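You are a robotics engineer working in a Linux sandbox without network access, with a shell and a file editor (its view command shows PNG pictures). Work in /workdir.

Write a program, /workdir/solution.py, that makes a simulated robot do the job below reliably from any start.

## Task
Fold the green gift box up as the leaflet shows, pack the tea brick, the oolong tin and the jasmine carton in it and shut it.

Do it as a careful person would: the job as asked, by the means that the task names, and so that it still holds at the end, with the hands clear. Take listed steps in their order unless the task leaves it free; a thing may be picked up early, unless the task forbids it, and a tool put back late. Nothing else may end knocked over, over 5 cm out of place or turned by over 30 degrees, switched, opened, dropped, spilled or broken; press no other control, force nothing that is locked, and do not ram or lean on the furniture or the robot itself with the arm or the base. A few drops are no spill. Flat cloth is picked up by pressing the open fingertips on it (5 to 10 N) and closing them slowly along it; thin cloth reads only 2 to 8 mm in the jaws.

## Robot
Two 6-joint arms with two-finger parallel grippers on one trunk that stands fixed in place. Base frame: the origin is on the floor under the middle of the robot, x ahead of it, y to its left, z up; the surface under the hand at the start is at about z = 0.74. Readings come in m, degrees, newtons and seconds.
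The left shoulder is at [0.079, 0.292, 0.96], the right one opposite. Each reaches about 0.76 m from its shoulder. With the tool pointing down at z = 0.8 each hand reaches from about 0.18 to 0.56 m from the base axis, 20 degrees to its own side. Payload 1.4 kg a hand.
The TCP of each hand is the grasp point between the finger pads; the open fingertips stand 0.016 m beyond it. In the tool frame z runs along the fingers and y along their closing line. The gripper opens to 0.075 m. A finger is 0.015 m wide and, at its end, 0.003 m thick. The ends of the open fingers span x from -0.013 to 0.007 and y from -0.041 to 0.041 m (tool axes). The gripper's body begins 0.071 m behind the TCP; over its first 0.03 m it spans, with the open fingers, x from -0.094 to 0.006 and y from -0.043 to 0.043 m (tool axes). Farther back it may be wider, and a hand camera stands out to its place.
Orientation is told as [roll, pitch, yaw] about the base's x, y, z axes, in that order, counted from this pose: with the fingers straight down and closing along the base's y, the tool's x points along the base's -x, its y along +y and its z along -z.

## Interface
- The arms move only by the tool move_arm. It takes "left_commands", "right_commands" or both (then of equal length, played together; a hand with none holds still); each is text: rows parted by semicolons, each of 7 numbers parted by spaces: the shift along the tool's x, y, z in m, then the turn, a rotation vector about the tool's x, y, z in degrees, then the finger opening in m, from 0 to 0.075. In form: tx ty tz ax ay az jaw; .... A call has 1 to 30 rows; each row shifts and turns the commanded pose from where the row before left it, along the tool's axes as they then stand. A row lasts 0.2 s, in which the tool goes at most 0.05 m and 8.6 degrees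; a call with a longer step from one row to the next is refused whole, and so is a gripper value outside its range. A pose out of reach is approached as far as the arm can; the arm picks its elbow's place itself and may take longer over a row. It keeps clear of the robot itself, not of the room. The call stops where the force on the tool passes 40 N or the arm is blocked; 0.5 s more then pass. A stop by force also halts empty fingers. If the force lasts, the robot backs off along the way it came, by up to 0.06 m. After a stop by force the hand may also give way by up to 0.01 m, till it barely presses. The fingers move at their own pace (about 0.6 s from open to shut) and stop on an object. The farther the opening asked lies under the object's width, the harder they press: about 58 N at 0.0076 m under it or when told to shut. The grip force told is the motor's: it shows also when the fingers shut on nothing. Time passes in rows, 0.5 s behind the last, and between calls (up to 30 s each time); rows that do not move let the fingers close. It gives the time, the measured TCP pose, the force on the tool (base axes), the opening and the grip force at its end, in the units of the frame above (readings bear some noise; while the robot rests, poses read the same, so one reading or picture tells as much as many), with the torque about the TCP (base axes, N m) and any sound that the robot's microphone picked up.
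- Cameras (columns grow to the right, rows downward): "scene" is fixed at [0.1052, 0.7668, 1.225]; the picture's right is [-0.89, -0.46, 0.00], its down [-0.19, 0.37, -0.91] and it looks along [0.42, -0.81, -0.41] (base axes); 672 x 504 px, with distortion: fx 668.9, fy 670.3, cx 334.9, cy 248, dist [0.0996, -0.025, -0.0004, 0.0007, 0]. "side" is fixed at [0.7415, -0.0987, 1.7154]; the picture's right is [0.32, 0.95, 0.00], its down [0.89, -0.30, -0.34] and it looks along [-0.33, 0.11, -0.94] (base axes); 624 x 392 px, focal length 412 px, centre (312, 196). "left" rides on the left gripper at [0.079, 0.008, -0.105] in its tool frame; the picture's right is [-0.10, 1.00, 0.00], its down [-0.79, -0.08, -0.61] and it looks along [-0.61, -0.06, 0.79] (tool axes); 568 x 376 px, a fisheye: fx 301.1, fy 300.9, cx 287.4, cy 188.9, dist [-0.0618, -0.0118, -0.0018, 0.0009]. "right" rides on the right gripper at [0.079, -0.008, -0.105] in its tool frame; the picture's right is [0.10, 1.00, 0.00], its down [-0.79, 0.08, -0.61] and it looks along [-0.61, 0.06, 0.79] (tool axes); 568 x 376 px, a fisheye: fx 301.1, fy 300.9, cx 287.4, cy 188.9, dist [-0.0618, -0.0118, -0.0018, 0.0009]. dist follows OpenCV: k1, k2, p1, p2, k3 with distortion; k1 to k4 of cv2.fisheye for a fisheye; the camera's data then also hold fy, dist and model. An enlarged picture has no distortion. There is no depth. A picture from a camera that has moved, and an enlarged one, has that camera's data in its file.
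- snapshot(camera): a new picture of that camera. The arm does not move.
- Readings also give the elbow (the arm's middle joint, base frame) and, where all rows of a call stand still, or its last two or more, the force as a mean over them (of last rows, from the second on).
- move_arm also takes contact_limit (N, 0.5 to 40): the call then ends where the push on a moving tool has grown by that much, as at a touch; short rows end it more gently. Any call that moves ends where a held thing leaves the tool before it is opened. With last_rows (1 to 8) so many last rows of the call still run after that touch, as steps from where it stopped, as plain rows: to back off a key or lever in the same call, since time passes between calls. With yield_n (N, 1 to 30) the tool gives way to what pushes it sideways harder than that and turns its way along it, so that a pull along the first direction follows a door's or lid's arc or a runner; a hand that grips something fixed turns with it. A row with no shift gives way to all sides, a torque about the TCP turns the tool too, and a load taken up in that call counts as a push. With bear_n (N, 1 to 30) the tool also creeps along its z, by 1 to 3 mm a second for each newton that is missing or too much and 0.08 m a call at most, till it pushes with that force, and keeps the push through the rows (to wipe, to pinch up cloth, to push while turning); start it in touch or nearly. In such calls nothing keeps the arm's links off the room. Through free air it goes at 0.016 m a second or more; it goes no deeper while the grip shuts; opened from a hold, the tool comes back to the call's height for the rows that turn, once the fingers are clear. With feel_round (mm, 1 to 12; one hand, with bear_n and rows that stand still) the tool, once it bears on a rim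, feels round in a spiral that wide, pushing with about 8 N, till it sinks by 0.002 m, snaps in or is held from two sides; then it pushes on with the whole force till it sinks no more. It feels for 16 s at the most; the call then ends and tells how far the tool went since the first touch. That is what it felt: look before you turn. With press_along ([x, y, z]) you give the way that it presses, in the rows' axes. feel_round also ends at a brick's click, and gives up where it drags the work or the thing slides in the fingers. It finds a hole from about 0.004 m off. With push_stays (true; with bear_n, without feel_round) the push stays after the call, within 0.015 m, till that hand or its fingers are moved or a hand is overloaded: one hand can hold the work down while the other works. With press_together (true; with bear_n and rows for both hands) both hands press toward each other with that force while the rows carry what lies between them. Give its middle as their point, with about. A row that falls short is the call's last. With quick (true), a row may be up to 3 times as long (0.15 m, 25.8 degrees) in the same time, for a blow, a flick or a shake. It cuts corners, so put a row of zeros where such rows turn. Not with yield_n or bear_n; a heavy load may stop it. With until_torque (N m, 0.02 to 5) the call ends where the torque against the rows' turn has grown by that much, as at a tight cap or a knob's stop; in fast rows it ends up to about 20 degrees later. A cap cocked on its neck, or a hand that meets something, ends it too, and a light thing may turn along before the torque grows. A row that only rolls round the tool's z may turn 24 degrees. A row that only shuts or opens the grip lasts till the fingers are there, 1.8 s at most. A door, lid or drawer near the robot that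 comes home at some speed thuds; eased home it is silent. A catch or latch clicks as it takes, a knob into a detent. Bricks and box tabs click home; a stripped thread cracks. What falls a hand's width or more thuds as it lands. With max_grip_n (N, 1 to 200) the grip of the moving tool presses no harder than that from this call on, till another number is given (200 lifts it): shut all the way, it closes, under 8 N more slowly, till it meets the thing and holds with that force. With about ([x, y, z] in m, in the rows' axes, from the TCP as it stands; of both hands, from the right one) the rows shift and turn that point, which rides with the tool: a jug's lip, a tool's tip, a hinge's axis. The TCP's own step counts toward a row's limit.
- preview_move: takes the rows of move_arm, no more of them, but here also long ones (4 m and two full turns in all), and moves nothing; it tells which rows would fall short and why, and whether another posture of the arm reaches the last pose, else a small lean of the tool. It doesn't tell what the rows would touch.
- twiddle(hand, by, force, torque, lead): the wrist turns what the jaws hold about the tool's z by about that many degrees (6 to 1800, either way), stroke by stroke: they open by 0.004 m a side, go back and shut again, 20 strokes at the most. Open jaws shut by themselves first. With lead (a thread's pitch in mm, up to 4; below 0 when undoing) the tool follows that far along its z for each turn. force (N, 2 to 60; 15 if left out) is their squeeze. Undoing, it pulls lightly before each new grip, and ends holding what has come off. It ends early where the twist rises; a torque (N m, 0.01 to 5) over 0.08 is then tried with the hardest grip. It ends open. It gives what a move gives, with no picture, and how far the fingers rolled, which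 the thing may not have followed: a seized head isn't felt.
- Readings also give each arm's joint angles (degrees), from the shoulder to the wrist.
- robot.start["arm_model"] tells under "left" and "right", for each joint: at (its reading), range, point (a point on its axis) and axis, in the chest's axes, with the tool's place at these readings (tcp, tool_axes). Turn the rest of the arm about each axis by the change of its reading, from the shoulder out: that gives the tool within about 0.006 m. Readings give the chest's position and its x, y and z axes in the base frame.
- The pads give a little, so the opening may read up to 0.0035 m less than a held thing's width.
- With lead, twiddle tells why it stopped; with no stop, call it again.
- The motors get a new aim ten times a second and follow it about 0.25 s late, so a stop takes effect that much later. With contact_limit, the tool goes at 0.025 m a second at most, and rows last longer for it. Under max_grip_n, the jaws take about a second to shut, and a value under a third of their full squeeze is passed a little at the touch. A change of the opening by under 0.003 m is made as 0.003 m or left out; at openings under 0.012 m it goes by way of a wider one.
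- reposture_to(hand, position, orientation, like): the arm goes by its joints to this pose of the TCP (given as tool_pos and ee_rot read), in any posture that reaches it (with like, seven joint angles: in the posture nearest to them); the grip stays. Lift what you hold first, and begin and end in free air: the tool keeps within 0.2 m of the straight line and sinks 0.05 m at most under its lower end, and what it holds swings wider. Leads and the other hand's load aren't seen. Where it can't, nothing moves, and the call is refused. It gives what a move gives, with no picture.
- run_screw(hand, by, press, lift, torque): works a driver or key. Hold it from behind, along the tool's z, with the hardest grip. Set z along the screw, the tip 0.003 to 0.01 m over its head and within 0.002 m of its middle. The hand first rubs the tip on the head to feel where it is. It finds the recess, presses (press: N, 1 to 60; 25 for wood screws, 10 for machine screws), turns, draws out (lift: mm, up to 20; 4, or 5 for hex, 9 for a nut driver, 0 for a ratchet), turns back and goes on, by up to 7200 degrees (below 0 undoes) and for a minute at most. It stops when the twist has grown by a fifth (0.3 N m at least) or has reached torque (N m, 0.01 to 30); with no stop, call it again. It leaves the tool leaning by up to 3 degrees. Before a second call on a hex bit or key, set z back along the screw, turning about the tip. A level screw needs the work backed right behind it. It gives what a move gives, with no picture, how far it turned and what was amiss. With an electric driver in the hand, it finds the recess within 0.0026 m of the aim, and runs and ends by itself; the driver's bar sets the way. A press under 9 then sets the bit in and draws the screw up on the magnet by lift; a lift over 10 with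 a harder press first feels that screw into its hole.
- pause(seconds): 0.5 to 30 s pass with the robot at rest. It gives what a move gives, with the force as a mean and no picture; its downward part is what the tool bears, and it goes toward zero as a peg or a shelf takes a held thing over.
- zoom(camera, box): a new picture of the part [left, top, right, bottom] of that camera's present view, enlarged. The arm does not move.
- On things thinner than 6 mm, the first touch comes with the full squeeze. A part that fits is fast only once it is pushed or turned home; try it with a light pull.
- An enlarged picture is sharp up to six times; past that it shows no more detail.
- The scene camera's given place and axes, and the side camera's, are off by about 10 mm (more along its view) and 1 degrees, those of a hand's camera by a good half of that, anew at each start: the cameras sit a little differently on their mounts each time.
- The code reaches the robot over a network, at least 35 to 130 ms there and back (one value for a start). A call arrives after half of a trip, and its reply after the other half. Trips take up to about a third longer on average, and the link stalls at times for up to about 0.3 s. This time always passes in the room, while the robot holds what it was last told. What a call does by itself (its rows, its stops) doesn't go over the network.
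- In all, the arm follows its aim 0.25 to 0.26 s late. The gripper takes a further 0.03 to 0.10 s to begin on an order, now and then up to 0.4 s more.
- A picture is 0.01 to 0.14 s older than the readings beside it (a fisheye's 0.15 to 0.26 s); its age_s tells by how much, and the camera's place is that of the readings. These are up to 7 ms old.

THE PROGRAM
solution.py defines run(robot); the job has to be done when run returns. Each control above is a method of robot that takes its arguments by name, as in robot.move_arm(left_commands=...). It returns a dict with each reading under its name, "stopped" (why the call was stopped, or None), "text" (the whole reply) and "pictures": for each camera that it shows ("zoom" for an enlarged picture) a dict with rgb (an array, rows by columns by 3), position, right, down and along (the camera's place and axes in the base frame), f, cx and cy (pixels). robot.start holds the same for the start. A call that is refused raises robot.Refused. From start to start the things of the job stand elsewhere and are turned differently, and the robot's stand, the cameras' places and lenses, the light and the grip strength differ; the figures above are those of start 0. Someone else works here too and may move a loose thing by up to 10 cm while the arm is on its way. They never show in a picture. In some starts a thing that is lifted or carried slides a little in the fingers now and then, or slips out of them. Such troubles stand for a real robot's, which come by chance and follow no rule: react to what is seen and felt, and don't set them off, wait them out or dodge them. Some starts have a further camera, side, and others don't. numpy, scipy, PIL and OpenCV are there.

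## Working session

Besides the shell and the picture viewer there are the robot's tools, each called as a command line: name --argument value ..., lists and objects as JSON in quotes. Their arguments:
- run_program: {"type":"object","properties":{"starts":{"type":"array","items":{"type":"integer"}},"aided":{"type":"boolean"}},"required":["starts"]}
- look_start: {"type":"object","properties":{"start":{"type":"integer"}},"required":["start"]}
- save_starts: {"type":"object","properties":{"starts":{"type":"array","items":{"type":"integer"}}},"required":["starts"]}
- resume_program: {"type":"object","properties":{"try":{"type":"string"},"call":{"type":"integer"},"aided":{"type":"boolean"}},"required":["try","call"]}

Start 0 reads:
clock: 0.0
left_tool_pos: [0.3617, 0.1584, 0.9526]
left_ee_rot: [-0.6, 0.1, 0.0]
left_contact_force: [-0.6, 0.6, 0.3]
left_wrist_torque: [-0.03, -0.01, 0.0]
left_grip_width: 0.075
left_finger_force: 0.1
left_joint angles: [22.0, 22.4, 0.0, 83.9, 73.5, 89.4, 22.0]
left_elbow: [0.172, 0.2551, 1.204]
right_tool_pos: [0.3222, -0.0869, 0.9524]
right_ee_rot: [0.5, 0.0, 0.1]
right_contact_force: [0.1, 0.7, 0.8]
right_wrist_torque: [0.04, -0.03, -0.02]
right_grip_width: 0.075
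right_finger_force: 0.0
right_joint angles: [34.7, 22.2, 0.0, 84.2, 73.3, 89.6, 34.6]
right_elbow: [0.1581, -0.232, 1.204]
chest position: [0.0001, 0.0001, 0.96]
chest axes: [[1.0, 0.0, 0.0], [0.0, 1.0, 0.0], [0.0, 0.0, 1.0]]
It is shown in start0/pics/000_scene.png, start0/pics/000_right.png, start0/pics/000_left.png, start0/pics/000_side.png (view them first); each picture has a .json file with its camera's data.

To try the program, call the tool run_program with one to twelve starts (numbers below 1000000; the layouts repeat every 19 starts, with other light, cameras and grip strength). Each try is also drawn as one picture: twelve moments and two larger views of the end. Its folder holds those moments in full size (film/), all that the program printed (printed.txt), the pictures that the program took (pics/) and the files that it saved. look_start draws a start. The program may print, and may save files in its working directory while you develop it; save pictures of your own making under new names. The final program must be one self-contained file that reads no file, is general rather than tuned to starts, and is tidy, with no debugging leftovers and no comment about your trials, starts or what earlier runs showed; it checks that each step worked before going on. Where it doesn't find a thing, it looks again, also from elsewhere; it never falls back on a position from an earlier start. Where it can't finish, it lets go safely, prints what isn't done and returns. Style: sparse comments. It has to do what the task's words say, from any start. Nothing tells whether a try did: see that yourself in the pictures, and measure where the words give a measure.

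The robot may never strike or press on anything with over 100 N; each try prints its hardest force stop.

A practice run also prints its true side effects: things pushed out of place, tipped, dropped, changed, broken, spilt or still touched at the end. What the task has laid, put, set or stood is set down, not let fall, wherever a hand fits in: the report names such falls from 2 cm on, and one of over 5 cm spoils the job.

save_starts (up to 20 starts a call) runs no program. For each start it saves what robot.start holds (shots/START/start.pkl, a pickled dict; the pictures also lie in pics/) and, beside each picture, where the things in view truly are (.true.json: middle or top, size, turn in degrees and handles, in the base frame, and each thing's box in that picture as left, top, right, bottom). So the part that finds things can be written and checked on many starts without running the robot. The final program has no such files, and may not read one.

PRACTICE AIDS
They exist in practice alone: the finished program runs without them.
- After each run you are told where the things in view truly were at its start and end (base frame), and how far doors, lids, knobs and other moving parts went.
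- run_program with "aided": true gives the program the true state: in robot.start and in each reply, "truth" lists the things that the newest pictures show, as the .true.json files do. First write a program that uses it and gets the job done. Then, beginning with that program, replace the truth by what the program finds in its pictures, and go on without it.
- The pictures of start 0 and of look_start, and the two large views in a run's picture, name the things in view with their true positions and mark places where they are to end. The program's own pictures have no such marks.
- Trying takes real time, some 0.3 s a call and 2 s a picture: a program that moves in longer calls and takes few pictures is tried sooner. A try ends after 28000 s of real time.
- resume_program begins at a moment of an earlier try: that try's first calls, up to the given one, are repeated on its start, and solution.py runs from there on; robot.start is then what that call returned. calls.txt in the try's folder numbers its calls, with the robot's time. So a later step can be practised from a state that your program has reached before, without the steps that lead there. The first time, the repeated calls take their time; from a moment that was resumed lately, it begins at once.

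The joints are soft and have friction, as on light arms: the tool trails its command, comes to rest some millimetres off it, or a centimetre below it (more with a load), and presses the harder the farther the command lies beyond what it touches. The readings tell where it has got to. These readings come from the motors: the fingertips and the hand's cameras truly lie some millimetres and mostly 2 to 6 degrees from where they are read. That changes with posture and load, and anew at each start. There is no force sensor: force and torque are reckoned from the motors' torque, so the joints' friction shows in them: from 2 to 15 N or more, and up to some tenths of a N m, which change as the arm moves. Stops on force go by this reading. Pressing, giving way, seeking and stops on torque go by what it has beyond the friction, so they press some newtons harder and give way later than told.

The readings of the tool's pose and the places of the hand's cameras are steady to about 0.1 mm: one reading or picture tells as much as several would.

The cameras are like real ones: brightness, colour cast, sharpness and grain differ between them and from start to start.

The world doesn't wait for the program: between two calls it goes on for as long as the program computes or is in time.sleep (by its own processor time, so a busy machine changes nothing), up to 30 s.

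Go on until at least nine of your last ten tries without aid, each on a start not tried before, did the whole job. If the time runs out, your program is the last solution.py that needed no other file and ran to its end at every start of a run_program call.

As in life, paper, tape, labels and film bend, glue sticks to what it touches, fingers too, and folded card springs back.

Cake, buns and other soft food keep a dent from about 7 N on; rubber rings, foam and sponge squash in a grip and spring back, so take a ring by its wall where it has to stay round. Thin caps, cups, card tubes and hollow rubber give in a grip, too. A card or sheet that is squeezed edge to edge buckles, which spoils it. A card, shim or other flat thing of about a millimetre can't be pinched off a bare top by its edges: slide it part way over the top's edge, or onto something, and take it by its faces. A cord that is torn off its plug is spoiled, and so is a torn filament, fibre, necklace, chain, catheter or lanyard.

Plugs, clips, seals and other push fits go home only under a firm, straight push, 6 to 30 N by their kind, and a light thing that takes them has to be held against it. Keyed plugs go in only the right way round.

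```bash
cd /workdir; ls -laR . | head -50; nproc; free -g; python3 -c "import sys,cv2,scipy,numpy;print(sys.version,cv2.__version__,scipy.__version__,numpy.__version__)"; for f in start0/pics/*.json; do echo $f; cat $f; echo; done
```

```text
.:
total 16
drwxr-xr-x  4 agent agent 4096 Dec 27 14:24 .
drwxr-xr-x 22 root  root  4096 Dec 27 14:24 ..
drwxr-xr-x  2 agent agent 4096 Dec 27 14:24 pics
drwxr-xr-x  3 agent agent 4096 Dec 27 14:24 start0

./pics:
total 8
drwxr-xr-x 2 agent agent 4096 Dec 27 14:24 .
drwxr-xr-x 4 agent agent 4096 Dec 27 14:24 ..

./start0:
total 12
drwxr-xr-x 3 agent agent 4096 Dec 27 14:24 .
drwxr-xr-x 4 agent agent 4096 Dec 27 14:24 ..
drwxr-xr-x 2 agent agent 4096 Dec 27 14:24 pics

./start0/pics:
total 1524
drwxr-xr-x 2 agent agent   4096 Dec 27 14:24 .
drwxr-xr-x 3 agent agent   4096 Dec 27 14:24 ..
-rw-r--r-- 1 agent agent    277 Jan  1  1970 000_left.json
-rw-r--r-- 1 agent agent 289339 Jan  1  1970 000_left.png
-rw-r--r-- 1 agent agent    274 Jan  1  1970 000_right.json
-rw-r--r-- 1 agent agent 331746 Jan  1  1970 000_right.png
-rw-r--r-- 1 agent agent    276 Jan  1  1970 000_scene.json
-rw-r--r-- 1 agent agent 506200 Jan  1  1970 000_scene.png
-rw-r--r-- 1 agent agent    198 Jan  1  1970 000_side.json
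-rw-r--r-- 1 agent agent 403317 Jan  1  1970 000_side.png
2
               total        used        free      shared  buff/cache   available
Mem:               3           0           3           0           0           3
Swap:              0           0           0
3.13.15 (main, Aug  5 2026, 12:25:43) [GCC 15.3.0] 4.12.0 1.16.1 2.3.5
start0/pics/000_left.json
{"position": [0.2831, 0.1663, 1.057], "right": [0.0961, 0.9953, -0.0119], "down": [0.7883, -0.0688, 0.6116], "along": [0.6079, -0.0682, -0.7911], "f": 301.1, "cx": 287.4, "cy": 188.9, "fy": 300.9, "dist": [-0.0618, -0.0118, -0.0018, 0.0009], "model": "fisheye", "age_s": 0.216}
start0/pics/000_right.json
{"position": [0.2431, -0.096, 1.0569], "right": [-0.0999, 0.995, 0.008], "down": [0.7867, 0.0741, 0.6129], "along": [0.6092, 0.0675, -0.7901], "f": 301.1, "cx": 287.4, "cy": 188.9, "fy": 300.9, "dist": [-0.0618, -0.0118, -0.0018, 0.0009], "model": "fisheye", "age_s": 0.208}
start0/pics/000_scene.json
{"position": [0.1052, 0.7668, 1.225], "right": [-0.8874, -0.4611, 0.0], "down": [-0.1913, 0.3682, -0.9098], "along": [0.4195, -0.8074, -0.4149], "f": 668.9, "cx": 334.9, "cy": 248.0, "fy": 670.3, "dist": [0.0996, -0.025, -0.0004, 0.0007, 0], "model": "radial", "age_s": 0.093}
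start0/pics/000_side.json
{"position": [0.7415, -0.0987, 1.7154], "right": [0.3239, 0.9461, 0.0], "down": [0.8881, -0.3041, -0.3448], "along": [-0.3262, 0.1117, -0.9387], "f": 412.5, "cx": 312.0, "cy": 196.0, "age_s": 0.106}
```

View /workdir/start0/pics/000_scene.png

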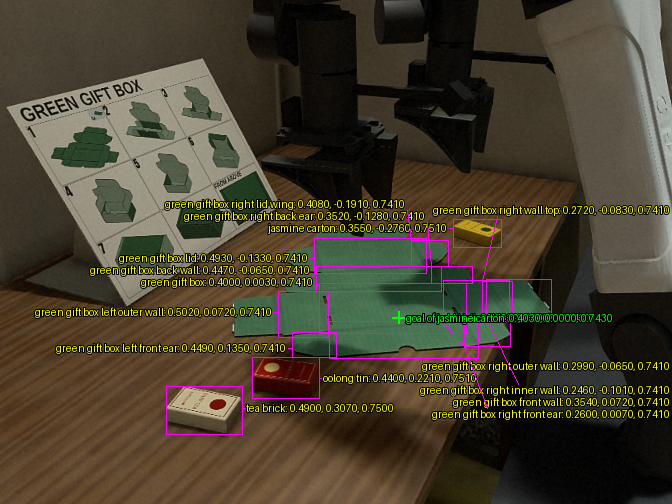

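View /workdir/start0/pics/000_side.png

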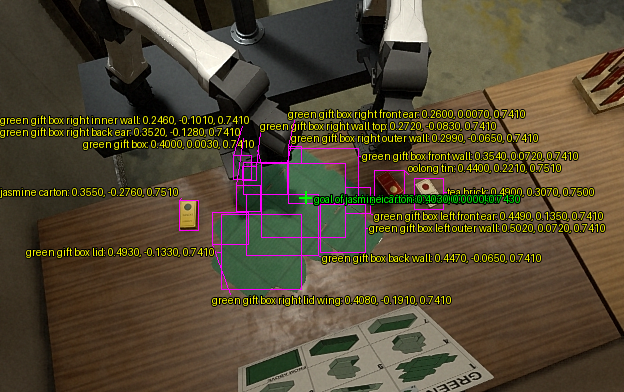

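View /workdir/start0/pics/000_left.png

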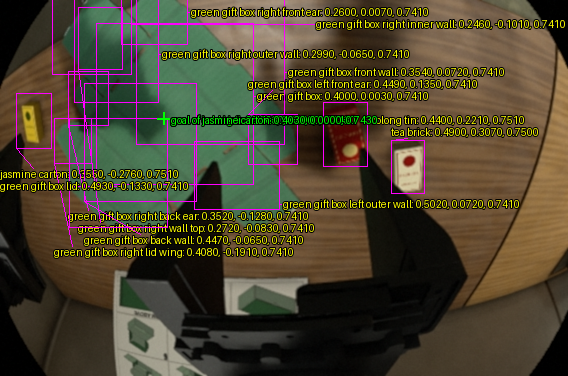

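View /workdir/start0/pics/000_right.png

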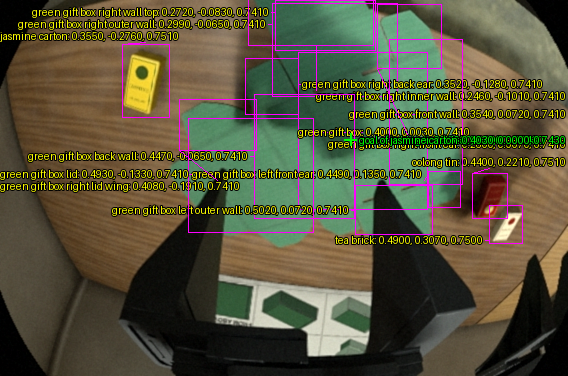

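save_starts --starts '[0,1,2,3,4,5,6,7,8,9,10,11,12,13,14,15,16,17,18]'

```text
shots/0: start.pkl, pics/000_scene.true.json, pics/000_right.true.json, pics/000_left.true.json, pics/000_side.true.json
shots/1: start.pkl, pics/000_scene.true.json, pics/000_right.true.json, pics/000_left.true.json, pics/000_side.true.json
shots/2: start.pkl, pics/000_scene.true.json, pics/000_right.true.json, pics/000_left.true.json, pics/000_side.true.json
shots/3: start.pkl, pics/000_scene.true.json, pics/000_right.true.json, pics/000_left.true.json, pics/000_side.true.json
shots/4: start.pkl, pics/000_scene.true.json, pics/000_right.true.json, pics/000_left.true.json, pics/000_side.true.json
shots/5: start.pkl, pics/000_scene.true.json, pics/000_right.true.json, pics/000_left.true.json, pics/000_side.true.json
shots/6: start.pkl, pics/000_scene.true.json, pics/000_right.true.json, pics/000_left.true.json, pics/000_side.true.json
shots/7: start.pkl, pics/000_scene.true.json, pics/000_right.true.json, pics/000_left.true.json, pics/000_side.true.json
shots/8: start.pkl, pics/000_scene.true.json, pics/000_right.true.json, pics/000_left.true.json, pics/000_side.true.json
shots/9: start.pkl, pics/000_scene.true.json, pics/000_right.true.json, pics/000_left.true.json, pics/000_side.true.json
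shots/10: start.pkl, pics/000_scene.true.json, pics/000_right.true.json, pics/000_left.true.json, pics/000_side.true.json
shots/11: start.pkl, pics/000_scene.true.json, pics/000_right.true.json, pics/000_left.true.json, pics/000_side.true.json
shots/12: start.pkl, pics/000_scene.true.json, pics/000_right.true.json, pics/000_left.true.json, pics/000_side.true.json
shots/13: start.pkl, pics/000_scene.true.json, pics/000_right.true.json, pics/000_left.true.json, pics/000_side.true.json
shots/14: start.pkl, pics/000_scene.true.json, pics/000_right.true.json, pics/000_left.true.json, pics/000_side.true.json
shots/15: start.pkl, pics/000_scene.true.json, pics/000_right.true.json, pics/000_left.true.json, pics/000_side.true.json
shots/16: start.pkl, pics/000_scene.true.json, pics/000_right.true.json, pics/000_left.true.json, pics/000_side.true.json
shots/17: start.pkl, pics/000_scene.true.json, pics/000_right.true.json, pics/000_left.true.json, pics/000_side.true.json
shots/18: start.pkl, pics/000_scene.true.json, pics/000_right.true.json, pics/000_left.true.json, pics/000_side.true.json
```

```bash
cd /workdir; ls shots/0 shots/0/pics; cat shots/0/pics/000_side.true.json; echo; python3 -c "
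import pickle
s=pickle.load(open('shots/0/start.pkl','rb'))
for k,v in s.items():
    if k=='pictures':
        for c,p in v.items(): print(c,{a:(b.shape if hasattr(b,'shape') and a=='rgb' else b) for a,b in p.items()})
    else: print(k,repr(v))
"
```

```text
shots/0:
pics
start.pkl

shots/0/pics:
000_left.json
000_left.png
000_left.true.json
000_right.json
000_right.png
000_right.true.json
000_scene.json
000_scene.png
000_scene.true.json
000_side.json
000_side.png
000_side.true.json
{"time_s": 0.0, "things": [{"name": "green gift box", "centre": [0.4, 0.003, 0.741], "size": [0.186, 0.108, 0.003], "yaw": -146.0, "tilt": 0, "foot_top_z": [0.74, 0.743], "box": [261, 163, 345, 237]}, {"name": "tea brick", "centre": [0.49, 0.307, 0.75], "size": [0.04, 0.07, 0.02], "yaw": 99.0, "tilt": 0, "foot_top_z": [0.74, 0.76], "box": [414, 178, 443, 209]}, {"name": "green gift box inside", "top": [0.403, 0.0, 0.743], "size": [0.142, 0.081], "yaw": -146.0}, {"name": "oolong tin", "centre": [0.44, 0.221, 0.751], "size": [0.04, 0.07, 0.022], "yaw": -76.0, "tilt": 0, "foot_top_z": [0.74, 0.762], "box": [374, 170, 404, 202]}, {"name": "jasmine carton", "centre": [0.355, -0.276, 0.751], "size": [0.04, 0.07, 0.022], "yaw": 75.0, "tilt": 0, "foot_top_z": [0.74, 0.762], "box": [179, 200, 198, 230]}, {"name": "green gift box right outer wall", "centre": [0.299, -0.065, 0.741], "moves": "turns", "axis": [-0.56, 0.83, 0.0], "pivot": [0.323, -0.049, 0.741], "now": -0.0, "shut_open": [90.0, 0.0], "box": [243, 162, 287, 194]}, {"name": "green gift box right back ear", "centre": [0.352, -0.128, 0.741], "handles": [[0.335, -0.135, 0.741]], "moves": "turns", "axis": [-0.56, 0.83, 0.0], "pivot": [0.373, -0.116, 0.741], "now": 0.0, "shut_open": [90.0, 0.0], "box": [236, 185, 260, 211]}, {"name": "green gift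 box right wall top", "centre": [0.272, -0.083, 0.741], "moves": "turns", "axis": [-0.56, 0.83, 0.0], "pivot": [0.275, -0.081, 0.741], "now": -0.0, "shut_open": [90.0, 0.0], "box": [242, 166, 256, 180]}, {"name": "green gift box right inner wall", "centre": [0.246, -0.101, 0.741], "handles": [[0.229, -0.113, 0.741]], "moves": "turns", "axis": [-0.56, 0.83, 0.0], "pivot": [0.269, -0.085, 0.741], "now": -0.0, "shut_open": [90.0, 0.0], "box": [233, 155, 251, 179]}, {"name": "green gift box front wall", "centre": [0.354, 0.072, 0.741], "moves": "turns", "axis": [0.83, 0.56, 0.0], "pivot": [0.37, 0.048, 0.741], "now": 0.0, "shut_open": [90.0, 0.0], "box": [288, 148, 358, 203]}, {"name": "green gift box left front ear", "centre": [0.449, 0.135, 0.741], "handles": [[0.466, 0.142, 0.741]], "moves": "turns", "axis": [0.56, -0.83, 0.0], "pivot": [0.428, 0.123, 0.741], "now": -0.0, "shut_open": [90.0, 0.0], "box": [345, 187, 370, 213]}, {"name": "green gift box right front ear", "centre": [0.26, 0.007, 0.741], "handles": [[0.248, -0.006, 0.741]], "moves": "turns", "axis": [-0.56, 0.83, 0.0], "pivot": [0.279, 0.022, 0.741], "now": -0.0, "shut_open": [90.0, 0.0], "box": [288, 146, 301, 163]}, {"name": "green gift box back wall", "centre": [0.447, -0.065, 0.741], "moves": "turns", "axis": [-0.83, -0.56, 0.0], "pivot": [0.431, -0.041, 0.741], "now": -0.0, "shut_open": [90.0, 0.0], "box": [246, 194, 318, 255]}, {"name": "green gift box right lid wing", "centre": [0.408, -0.191, 0.741], "handles": [[0.397, -0.211, 0.741]], "moves": "turns", "axis": [-0.56, 0.83, 0.0], "pivot": [0.424, -0.177, 0.741], "now": 0.0, "shut_open": [90.0, 0.0], "box": [212, 212, 248, 244]}, {"name": "green gift box left outer wall", "centre": [0.502, 0.072, 0.741], "moves": "turns", "axis": [0.56, -0.83, 0.0],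 "pivot": [0.478, 0.056, 0.741], "now": -0.0, "shut_open": [90.0, 0.0], "box": [320, 204, 365, 252]}, {"name": "green gift box lid", "centre": [0.493, -0.133, 0.741], "moves": "turns", "axis": [-0.83, -0.56, 0.0], "pivot": [0.463, -0.089, 0.741], "now": -0.0, "shut_open": [90.0, 0.0], "box": [221, 214, 301, 289]}]}
stopped None
text 'clock: 0.0\nleft_tool_pos: [0.3617, 0.1584, 0.9526]\nleft_ee_rot: [-0.6, 0.1, 0.0]\nleft_contact_force: [-0.6, 0.6, 0.3]\nleft_wrist_torque: [-0.03, -0.01, 0.0]\nleft_grip_width: 0.075\nleft_finger_force: 0.1\nleft_joint angles: [22.0, 22.4, 0.0, 83.9, 73.5, 89.4, 22.0]\nleft_elbow: [0.172, 0.2551, 1.204]\nright_tool_pos: [0.3222, -0.0869, 0.9524]\nright_ee_rot: [0.5, 0.0, 0.1]\nright_contact_force: [0.1, 0.7, 0.8]\nright_wrist_torque: [0.04, -0.03, -0.02]\nright_grip_width: 0.075\nright_finger_force: 0.0\nright_joint angles: [34.7, 22.2, 0.0, 84.2, 73.3, 89.6, 34.6]\nright_elbow: [0.1581, -0.232, 1.204]\nchest position: [0.0001, 0.0001, 0.96]\nchest axes: [[1.0, 0.0, 0.0], [0.0, 1.0, 0.0], [0.0, 0.0, 1.0]]'
clock 0.0
left_tool_pos [0.3617, 0.1584, 0.9526]
left_ee_rot [-0.6, 0.1, 0.0]
left_contact_force [-0.6, 0.6, 0.3]
left_wrist_torque [-0.03, -0.01, 0.0]
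left_grip_width 0.075
left_finger_force 0.1
left_joint angles [22.0, 22.4, 0.0, 83.9, 73.5, 89.4, 22.0]
left_elbow [0.172, 0.2551, 1.204]
right_tool_pos [0.3222, -0.0869, 0.9524]
right_ee_rot [0.5, 0.0, 0.1]
right_contact_force [0.1, 0.7, 0.8]
right_wrist_torque [0.04, -0.03, -0.02]
right_grip_width 0.075
right_finger_force 0.0
right_joint angles [34.7, 22.2, 0.0, 84.2, 73.3, 89.6, 34.6]
right_elbow [0.1581, -0.232, 1.204]
chest position [0.0001, 0.0001, 0.96]
chest axes [[1.0, 0.0, 0.0], [0.0, 1.0, 0.0], [0.0, 0.0, 1.0]]
scene {'position': array([0.1052, 0.7668, 1.225 ]), 'right': array([-0.8874, -0.4611,  0.    ]), 'down': array([-0.1913,  0.3682, -0.9098]), 'along': array([ 0.4195, -0.8074, -0.4149]), 'f': 668.9, 'cx': 334.9, 'cy': 248.0, 'fy': 670.3, 'dist': array([ 0.0996, -0.025 , -0.0004,  0.0007,  0.    ]), 'model': 'radial', 'age_s': 0.093, 'rgb': (504, 672, 3)}
right {'position': array([ 0.2431, -0.096 ,  1.0569]), 'right': array([-0.0999,  0.995 ,  0.008 ]), 'down': array([0.7867, 0.0741, 0.6129]), 'along': array([ 0.6092,  0.0675, -0.7901]), 'f': 301.1, 'cx': 287.4, 'cy': 188.9, 'fy': 300.9, 'dist': array([-0.0618, -0.0118, -0.0018,  0.0009]), 'model': 'fisheye', 'age_s': 0.208, 'rgb': (376, 568, 3)}
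left {'position': array([0.2831, 0.1663, 1.057 ]), 'right': array([ 0.0961,  0.9953, -0.0119]), 'down': array([ 0.7883, -0.0688,  0.6116]), 'along': array([ 0.6079, -0.0682, -0.7911]), 'f': 301.1, 'cx': 287.4, 'cy': 188.9, 'fy': 300.9, 'dist': array([-0.0618, -0.0118, -0.0018,  0.0009]), 'model': 'fisheye', 'age_s': 0.216, 'rgb': (376, 568, 3)}
side {'position': array([ 0.7415, -0.0987,  1.7154]), 'right': array([0.3239, 0.9461, 0.    ]), 'down': array([ 0.8881, -0.3041, -0.3448]), 'along': array([-0.3262,  0.1117, -0.9387]), 'f': 412.5, 'cx': 312.0, 'cy': 196.0, 'age_s': 0.106, 'rgb': (392, 624, 3)}
arm_model {'left': {'at': [22.04, 22.45, 0.0, 83.86, 73.52, 89.4, 22.05], 'range': [[-148.0, 173.0], [-88.0, 118.0], [0.0, 0.0], [2.0, 175.0], [-88.0, 88.0], [2.0, 178.0], [-118.0, 118.0]], 'point': [[0.06, 0.3, -0.0409], [0.0785, 0.2925, 0.0], [0.0785, 0.2925, 0.0], [0.172, 0.2546, 0.244], [0.4055, 0.1601, 0.2328], [0.4424, 0.1452, 0.1589], [0.4057, 0.1597, 0.1235]], 'axis': [[0.0, 0.0, -1.0], [0.3752, 0.9269, 0.0], [0.0, 0.0, 0.0], [0.3752, 0.9269, 0.0], [0.3752, 0.9269, 0.0], [0.9269, -0.3752, 0.0029], [0.0012, 0.0108, 0.9999]], 'slides': [False, False, False, False, False, False, False], 'tcp': [0.3616, 0.1582, -0.0074], 'tool_axes': [[-1.0, -0.0002, 0.0012], [-0.0002, 0.9999, -0.0108], [-0.0012, -0.0108, -0.9999]]}, 'right': {'at': [34.68, 22.19, 0.0, 84.19, 73.27, 89.59, 34.61], 'range': [[-148.0, 173.0], [-88.0, 118.0], [0.0, 0.0], [2.0, 175.0], [-88.0, 88.0], [2.0, 178.0], [-118.0, 118.0]], 'point': [[0.06, -0.3, -0.0409], [0.0764, -0.2886, 0.0], [0.0764, -0.2886, 0.0], [0.1584, -0.2319, 0.2444], [0.3657, -0.0885, 0.2329], [0.3985, -0.0658, 0.1591], [0.3661, -0.0879, 0.1236]], 'axis': [[0.0, 0.0, 1.0], [-0.569, 0.8224, 0.0], [0.0, 0.0, 0.0], [-0.569, 0.8224, 0.0], [-0.569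, 0.8224, 0.0], [-0.8224, -0.5689, -0.0059], [0.0008, 0.0093, -1.0]], 'slides': [False, False, False, False, False, False, False], 'tcp': [0.3222, -0.0868, -0.0075], 'tool_axes': [[-1.0, -0.0012, -0.0008], [-0.0012, 1.0, 0.0093], [0.0008, 0.0093, -1.0]]}}
```

View /workdir/shots/0/pics/000_scene.png

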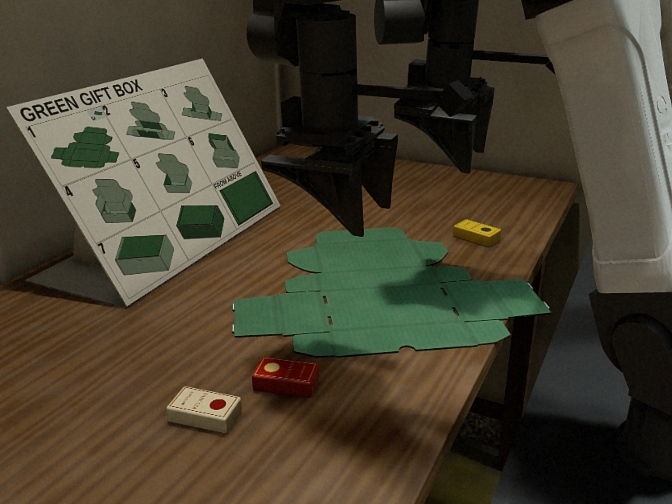

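View /workdir/shots/0/pics/000_side.png

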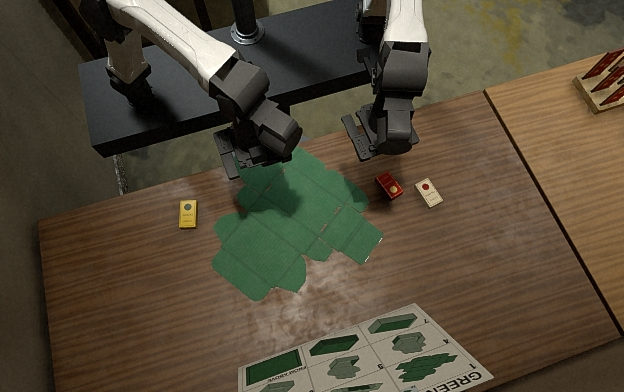

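```bash
cd /workdir; mkdir -p dev view; cat > dev/mont.py <<'E'
import cv2,numpy as np,sys,os
def mont(files,cols,scale,out,labels=None):
    ims=[]
    for i,f in enumerate(files):
        im=cv2.imread(f) if isinstance(f,str) else f
        if im is None: im=np.zeros((100,100,3),np.uint8)
        im=cv2.resize(im,None,fx=scale,fy=scale,interpolation=cv2.INTER_AREA if scale<1 else cv2.INTER_CUBIC)
        if labels: cv2.putText(im,str(labels[i]),(5,20),0,0.6,(0,255,255),2)
        ims.append(im)
    h=max(i.shape[0] for i in ims);w=max(i.shape[1] for i in ims)
    rows=(len(ims)+cols-1)//cols
    M=np.zeros((rows*h,cols*w,3),np.uint8)
    for k,im in enumerate(ims):
        r,c=divmod(k,cols);M[r*h:r*h+im.shape[0],c*w:c*w+im.shape[1]]=im
    cv2.imwrite(out,M)
E
cd dev; python3 -c "
from mont import *
import json,pickle
mont([f'../shots/{i}/pics/000_scene.png' for i in range(19)],4,0.7,'../view/scenes.png',list(range(19)))
mont([f'../shots/{i}/pics/000_side.png' for i in range(19)],4,0.75,'../view/sides.png',list(range(19)))
for i in range(19):
    T={}
    for c in ['scene','side','left','right']:
        try:
            for t in json.load(open(f'../shots/{i}/pics/000_{c}.true.json'))['things']: T[t['name']]=t
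        except Exception as e: print('no',c)
    s=pickle.load(open(f'../shots/{i}/start.pkl','rb'))
    b=T['green gift box']
    print(i,b['centre'],b['size'],b['yaw'],[(n[:4],T[n]['centre'],T[n]['size'],T[n]['yaw']) for n in T if not n.startswith('green')], s['chest position'],s['pictures']['scene']['position'],s['left_tool_pos'],s['right_tool_pos'])
"
```

```text
0 [0.4, 0.003, 0.741] [0.186, 0.108, 0.003] -146.0 [('tea ', [0.49, 0.307, 0.75], [0.04, 0.07, 0.02], 99.0), ('oolo', [0.44, 0.221, 0.751], [0.04, 0.07, 0.022], -76.0), ('jasm', [0.355, -0.276, 0.751], [0.04, 0.07, 0.022], 75.0)] [0.0001, 0.0001, 0.96] [0.1052 0.7668 1.225 ] [0.3617, 0.1584, 0.9526] [0.3222, -0.0869, 0.9524]
1 [0.416, -0.169, 0.741] [0.186, 0.108, 0.003] 175.0 [('tea ', [0.422, 0.198, 0.75], [0.04, 0.07, 0.02], -94.0), ('oolo', [0.396, 0.279, 0.751], [0.04, 0.07, 0.022], -149.0), ('jasm', [0.462, -0.5, 0.751], [0.04, 0.07, 0.022], 97.0)] [0.0001, 0.0002, 0.96] [0.0451 0.7033 1.0407] [0.2638, 0.069, 0.9937] [0.3214, -0.2306, 0.9524]
2 [0.314, 0.013, 0.741] [0.186, 0.108, 0.003] -115.0 [('tea ', [0.266, 0.402, 0.75], [0.04, 0.07, 0.02], 121.0), ('oolo', [0.302, 0.262, 0.751], [0.04, 0.07, 0.022], 94.0), ('jasm', [0.434, -0.25, 0.751], [0.04, 0.07, 0.022], -177.0)] [-0.0, 0.0002, 0.9599] [-0.0214  1.2173  1.2728] [0.3054, 0.2521, 0.9935] [0.2689, -0.0472, 1.0007]
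3 [0.275, -0.103, 0.741] [0.186, 0.108, 0.003] -87.0 [('tea ', [0.497, 0.197, 0.75], [0.04, 0.07, 0.02], -110.0), ('oolo', [0.391, 0.18, 0.751], [0.04, 0.07, 0.022], -169.0), ('jasm', [0.386, -0.366, 0.751], [0.04, 0.07, 0.022], -69.0)] [0.0001, -0.0, 0.9599] [0.611  0.6564 1.2055] [0.2675, 0.0533, 0.9523] [0.3398, -0.2012, 0.9516]
4 [0.373, 0.059, 0.741] [0.186, 0.108, 0.003] -157.0 [('tea ', [0.244, 0.307, 0.75], [0.04, 0.07, 0.02], 79.0), ('oolo', [0.358, 0.473, 0.751], [0.04, 0.07, 0.022], 177.0), ('jasm', [0.255, -0.301, 0.751], [0.04, 0.07, 0.022], 59.0)] [-0.0, 0.0001, 0.96] [-0.102   0.9237  1.0516] [0.33, 0.2835, 0.9517] [0.2704, -0.0406, 0.9524]
5 [0.446, 0.052, 0.741] [0.186, 0.108, 0.003] -73.0 [('tea ', [0.381, 0.357, 0.75], [0.04, 0.07, 0.02], 10.0), ('oolo', [0.604, 0.382, 0.751], [0.04, 0.07, 0.022], 175.0), ('jasm', [0.427, -0.235, 0.751], [0.04, 0.07, 0.022], 30.0)] [-0.0, 0.0, 0.9599] [0.0982 0.8045 1.2142] [0.3047, 0.251, 0.9816] [0.3196, -0.0757, 0.9528]
6 [0.408, -0.1, 0.741] [0.186, 0.108, 0.003] 159.0 [('tea ', [0.309, 0.184, 0.75], [0.04, 0.07, 0.02], -125.0), ('oolo', [0.491, 0.21, 0.751], [0.04, 0.07, 0.022], -126.0), ('jasm', [0.468, -0.433, 0.751], [0.04, 0.07, 0.022], -38.0)] [0.0, 0.0001, 0.96] [0.2066 0.6764 1.2286] [0.3247, 0.0849, 0.9522] [0.3486, -0.1863, 0.9524]
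7 [0.433, 0.088, 0.741] [0.186, 0.108, 0.003] -45.0 [('tea ', [0.289, 0.392, 0.75], [0.04, 0.07, 0.02], -87.0), ('oolo', [0.515, 0.417, 0.751], [0.04, 0.07, 0.022], 96.0), ('jasm', [0.51, -0.273, 0.751], [0.04, 0.07, 0.022], -119.0)] [-0.0001, 0.0, 0.9599] [0.2947 0.9049 1.2887] [0.3158, 0.236, 1.0049] [0.2732, -0.0222, 0.9521]
8 [0.427, 0.009, 0.741] [0.186, 0.108, 0.003] -89.0 [('tea ', [0.618, 0.309, 0.75], [0.04, 0.07, 0.02], -127.0), ('oolo', [0.34, 0.336, 0.751], [0.04, 0.07, 0.022], 2.0), ('jasm', [0.609, -0.303, 0.751], [0.04, 0.07, 0.022], -91.0)] [0.0002, -0.0002, 0.96] [0.2885 0.8425 1.11  ] [0.316, 0.2352, 0.9523] [0.3105, -0.1191, 1.003]
9 [0.364, 0.01, 0.741] [0.186, 0.108, 0.003] -86.0 [('tea ', [0.348, 0.376, 0.75], [0.04, 0.07, 0.02], 164.0), ('oolo', [0.493, 0.231, 0.751], [0.04, 0.07, 0.022], -77.0), ('jasm', [0.315, -0.298, 0.751], [0.04, 0.07, 0.022], -86.0)] [0.0, 0.0, 0.96] [-0.1994  1.1013  1.2747] [0.3224, 0.2278, 0.9513] [0.2663, -0.0618, 0.972]
10 [0.323, -0.007, 0.741] [0.186, 0.108, 0.003] -83.0 [('tea ', [0.539, 0.239, 0.75], [0.04, 0.07, 0.02], 44.0), ('oolo', [0.276, 0.282, 0.751], [0.04, 0.07, 0.022], -34.0), ('jasm', [0.23, -0.263, 0.751], [0.04, 0.07, 0.022], -2.0)] [-0.0, 0.0, 0.96] [-0.2092  1.012   1.3926] [0.3304, 0.2143, 0.9929] [0.2628, -0.0701, 0.9796]
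11 [0.332, -0.009, 0.741] [0.186, 0.108, 0.003] -64.0 [('tea ', [0.443, 0.242, 0.75], [0.04, 0.07, 0.02], -59.0), ('oolo', [0.321, 0.439, 0.751], [0.04, 0.07, 0.022], 135.0), ('jasm', [0.371, -0.31, 0.751], [0.04, 0.07, 0.022], 163.0)] [0.0001, 0.0001, 0.96] [0.5028 0.9211 1.1965] [0.2828, 0.1767, 0.9987] [0.2696, -0.0506, 0.9526]
12 [0.44, -0.048, 0.741] [0.186, 0.108, 0.003] -104.0 [('tea ', [0.539, 0.261, 0.75], [0.04, 0.07, 0.02], -2.0), ('oolo', [0.648, 0.217, 0.751], [0.04, 0.07, 0.022], 87.0), ('jasm', [0.554, -0.305, 0.751], [0.04, 0.07, 0.022], -167.0), ('red ', [0.41, 0.882, 0.808], [0.056, 0.006, 0.126], -90.0)] [-0.0, -0.0001, 0.96] [0.3696 0.9653 1.0743] [0.325, 0.5278, 0.9525] [0.2518, -0.1029, 1.0153]
13 [0.313, 0.107, 0.741] [0.186, 0.108, 0.003] -73.0 [('tea ', [0.397, 0.357, 0.75], [0.04, 0.07, 0.02], 27.0), ('oolo', [0.367, 0.449, 0.751], [0.04, 0.07, 0.022], 110.0), ('jasm', [0.342, -0.178, 0.751], [0.04, 0.07, 0.022], -150.0)] [-0.0, 0.0, 0.9599] [0.0438 0.8625 1.1585] [0.3342, 0.3116, 0.9792] [0.2728, -0.0083, 0.9516]
14 [0.296, 0.092, 0.741] [0.186, 0.108, 0.003] -116.0 [('tea ', [0.455, 0.312, 0.75], [0.04, 0.07, 0.02], 76.0), ('oolo', [0.356, 0.347, 0.751], [0.04, 0.07, 0.022], 99.0), ('jasm', [0.308, -0.155, 0.751], [0.04, 0.07, 0.022], -27.0)] [-0.0001, 0.0, 0.9601] [0.0859 0.8152 1.1948] [0.2899, 0.2676, 0.999] [0.2706, -0.0314, 0.9519]
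15 [0.35, -0.077, 0.741] [0.186, 0.108, 0.003] -64.0 [('tea ', [0.38, 0.293, 0.75], [0.04, 0.07, 0.02], -161.0), ('oolo', [0.498, 0.216, 0.751], [0.04, 0.07, 0.022], -68.0), ('jasm', [0.279, -0.487, 0.751], [0.04, 0.07, 0.022], -74.0)] [0.0002, -0.0002, 0.9599] [0.1455 0.799  1.1744] [0.2607, 0.0779, 0.9957] [0.3368, -0.2072, 0.9514]
16 [0.438, 0.034, 0.741] [0.186, 0.108, 0.003] -65.0 [('tea ', [0.368, 0.323, 0.75], [0.04, 0.07, 0.02], -80.0), ('oolo', [0.623, 0.285, 0.751], [0.04, 0.07, 0.022], -4.0), ('jasm', [0.481, -0.369, 0.751], [0.04, 0.07, 0.022], 85.0)] [0.0001, -0.0, 0.96] [0.1667 0.8538 1.0945] [0.3332, 0.2149, 0.9814] [0.3137, -0.1188, 0.9528]
17 [0.358, 0.034, 0.741] [0.186, 0.108, 0.003] -125.0 [('tea ', [0.282, 0.348, 0.75], [0.04, 0.07, 0.02], -100.0), ('oolo', [0.38, 0.381, 0.751], [0.04, 0.07, 0.022], 112.0), ('jasm', [0.331, -0.223, 0.751], [0.04, 0.07, 0.022], -103.0)] [-0.0001, -0.0, 0.9597] [-0.12    0.7887  1.0913] [0.2828, 0.2776, 0.9966] [0.2719, -0.0193, 0.9518]
18 [0.481, -0.115, 0.741] [0.186, 0.108, 0.003] -92.0 [('tea ', [0.684, 0.079, 0.75], [0.04, 0.07, 0.02], -168.0), ('oolo', [0.497, 0.244, 0.751], [0.04, 0.07, 0.022], 143.0), ('jasm', [0.418, -0.413, 0.751], [0.04, 0.07, 0.022], -86.0)] [-0.0, -0.0001, 0.96] [0.0399 0.6387 1.2489] [0.318, 0.1072, 0.9846] [0.346, -0.1908, 0.9515]
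```

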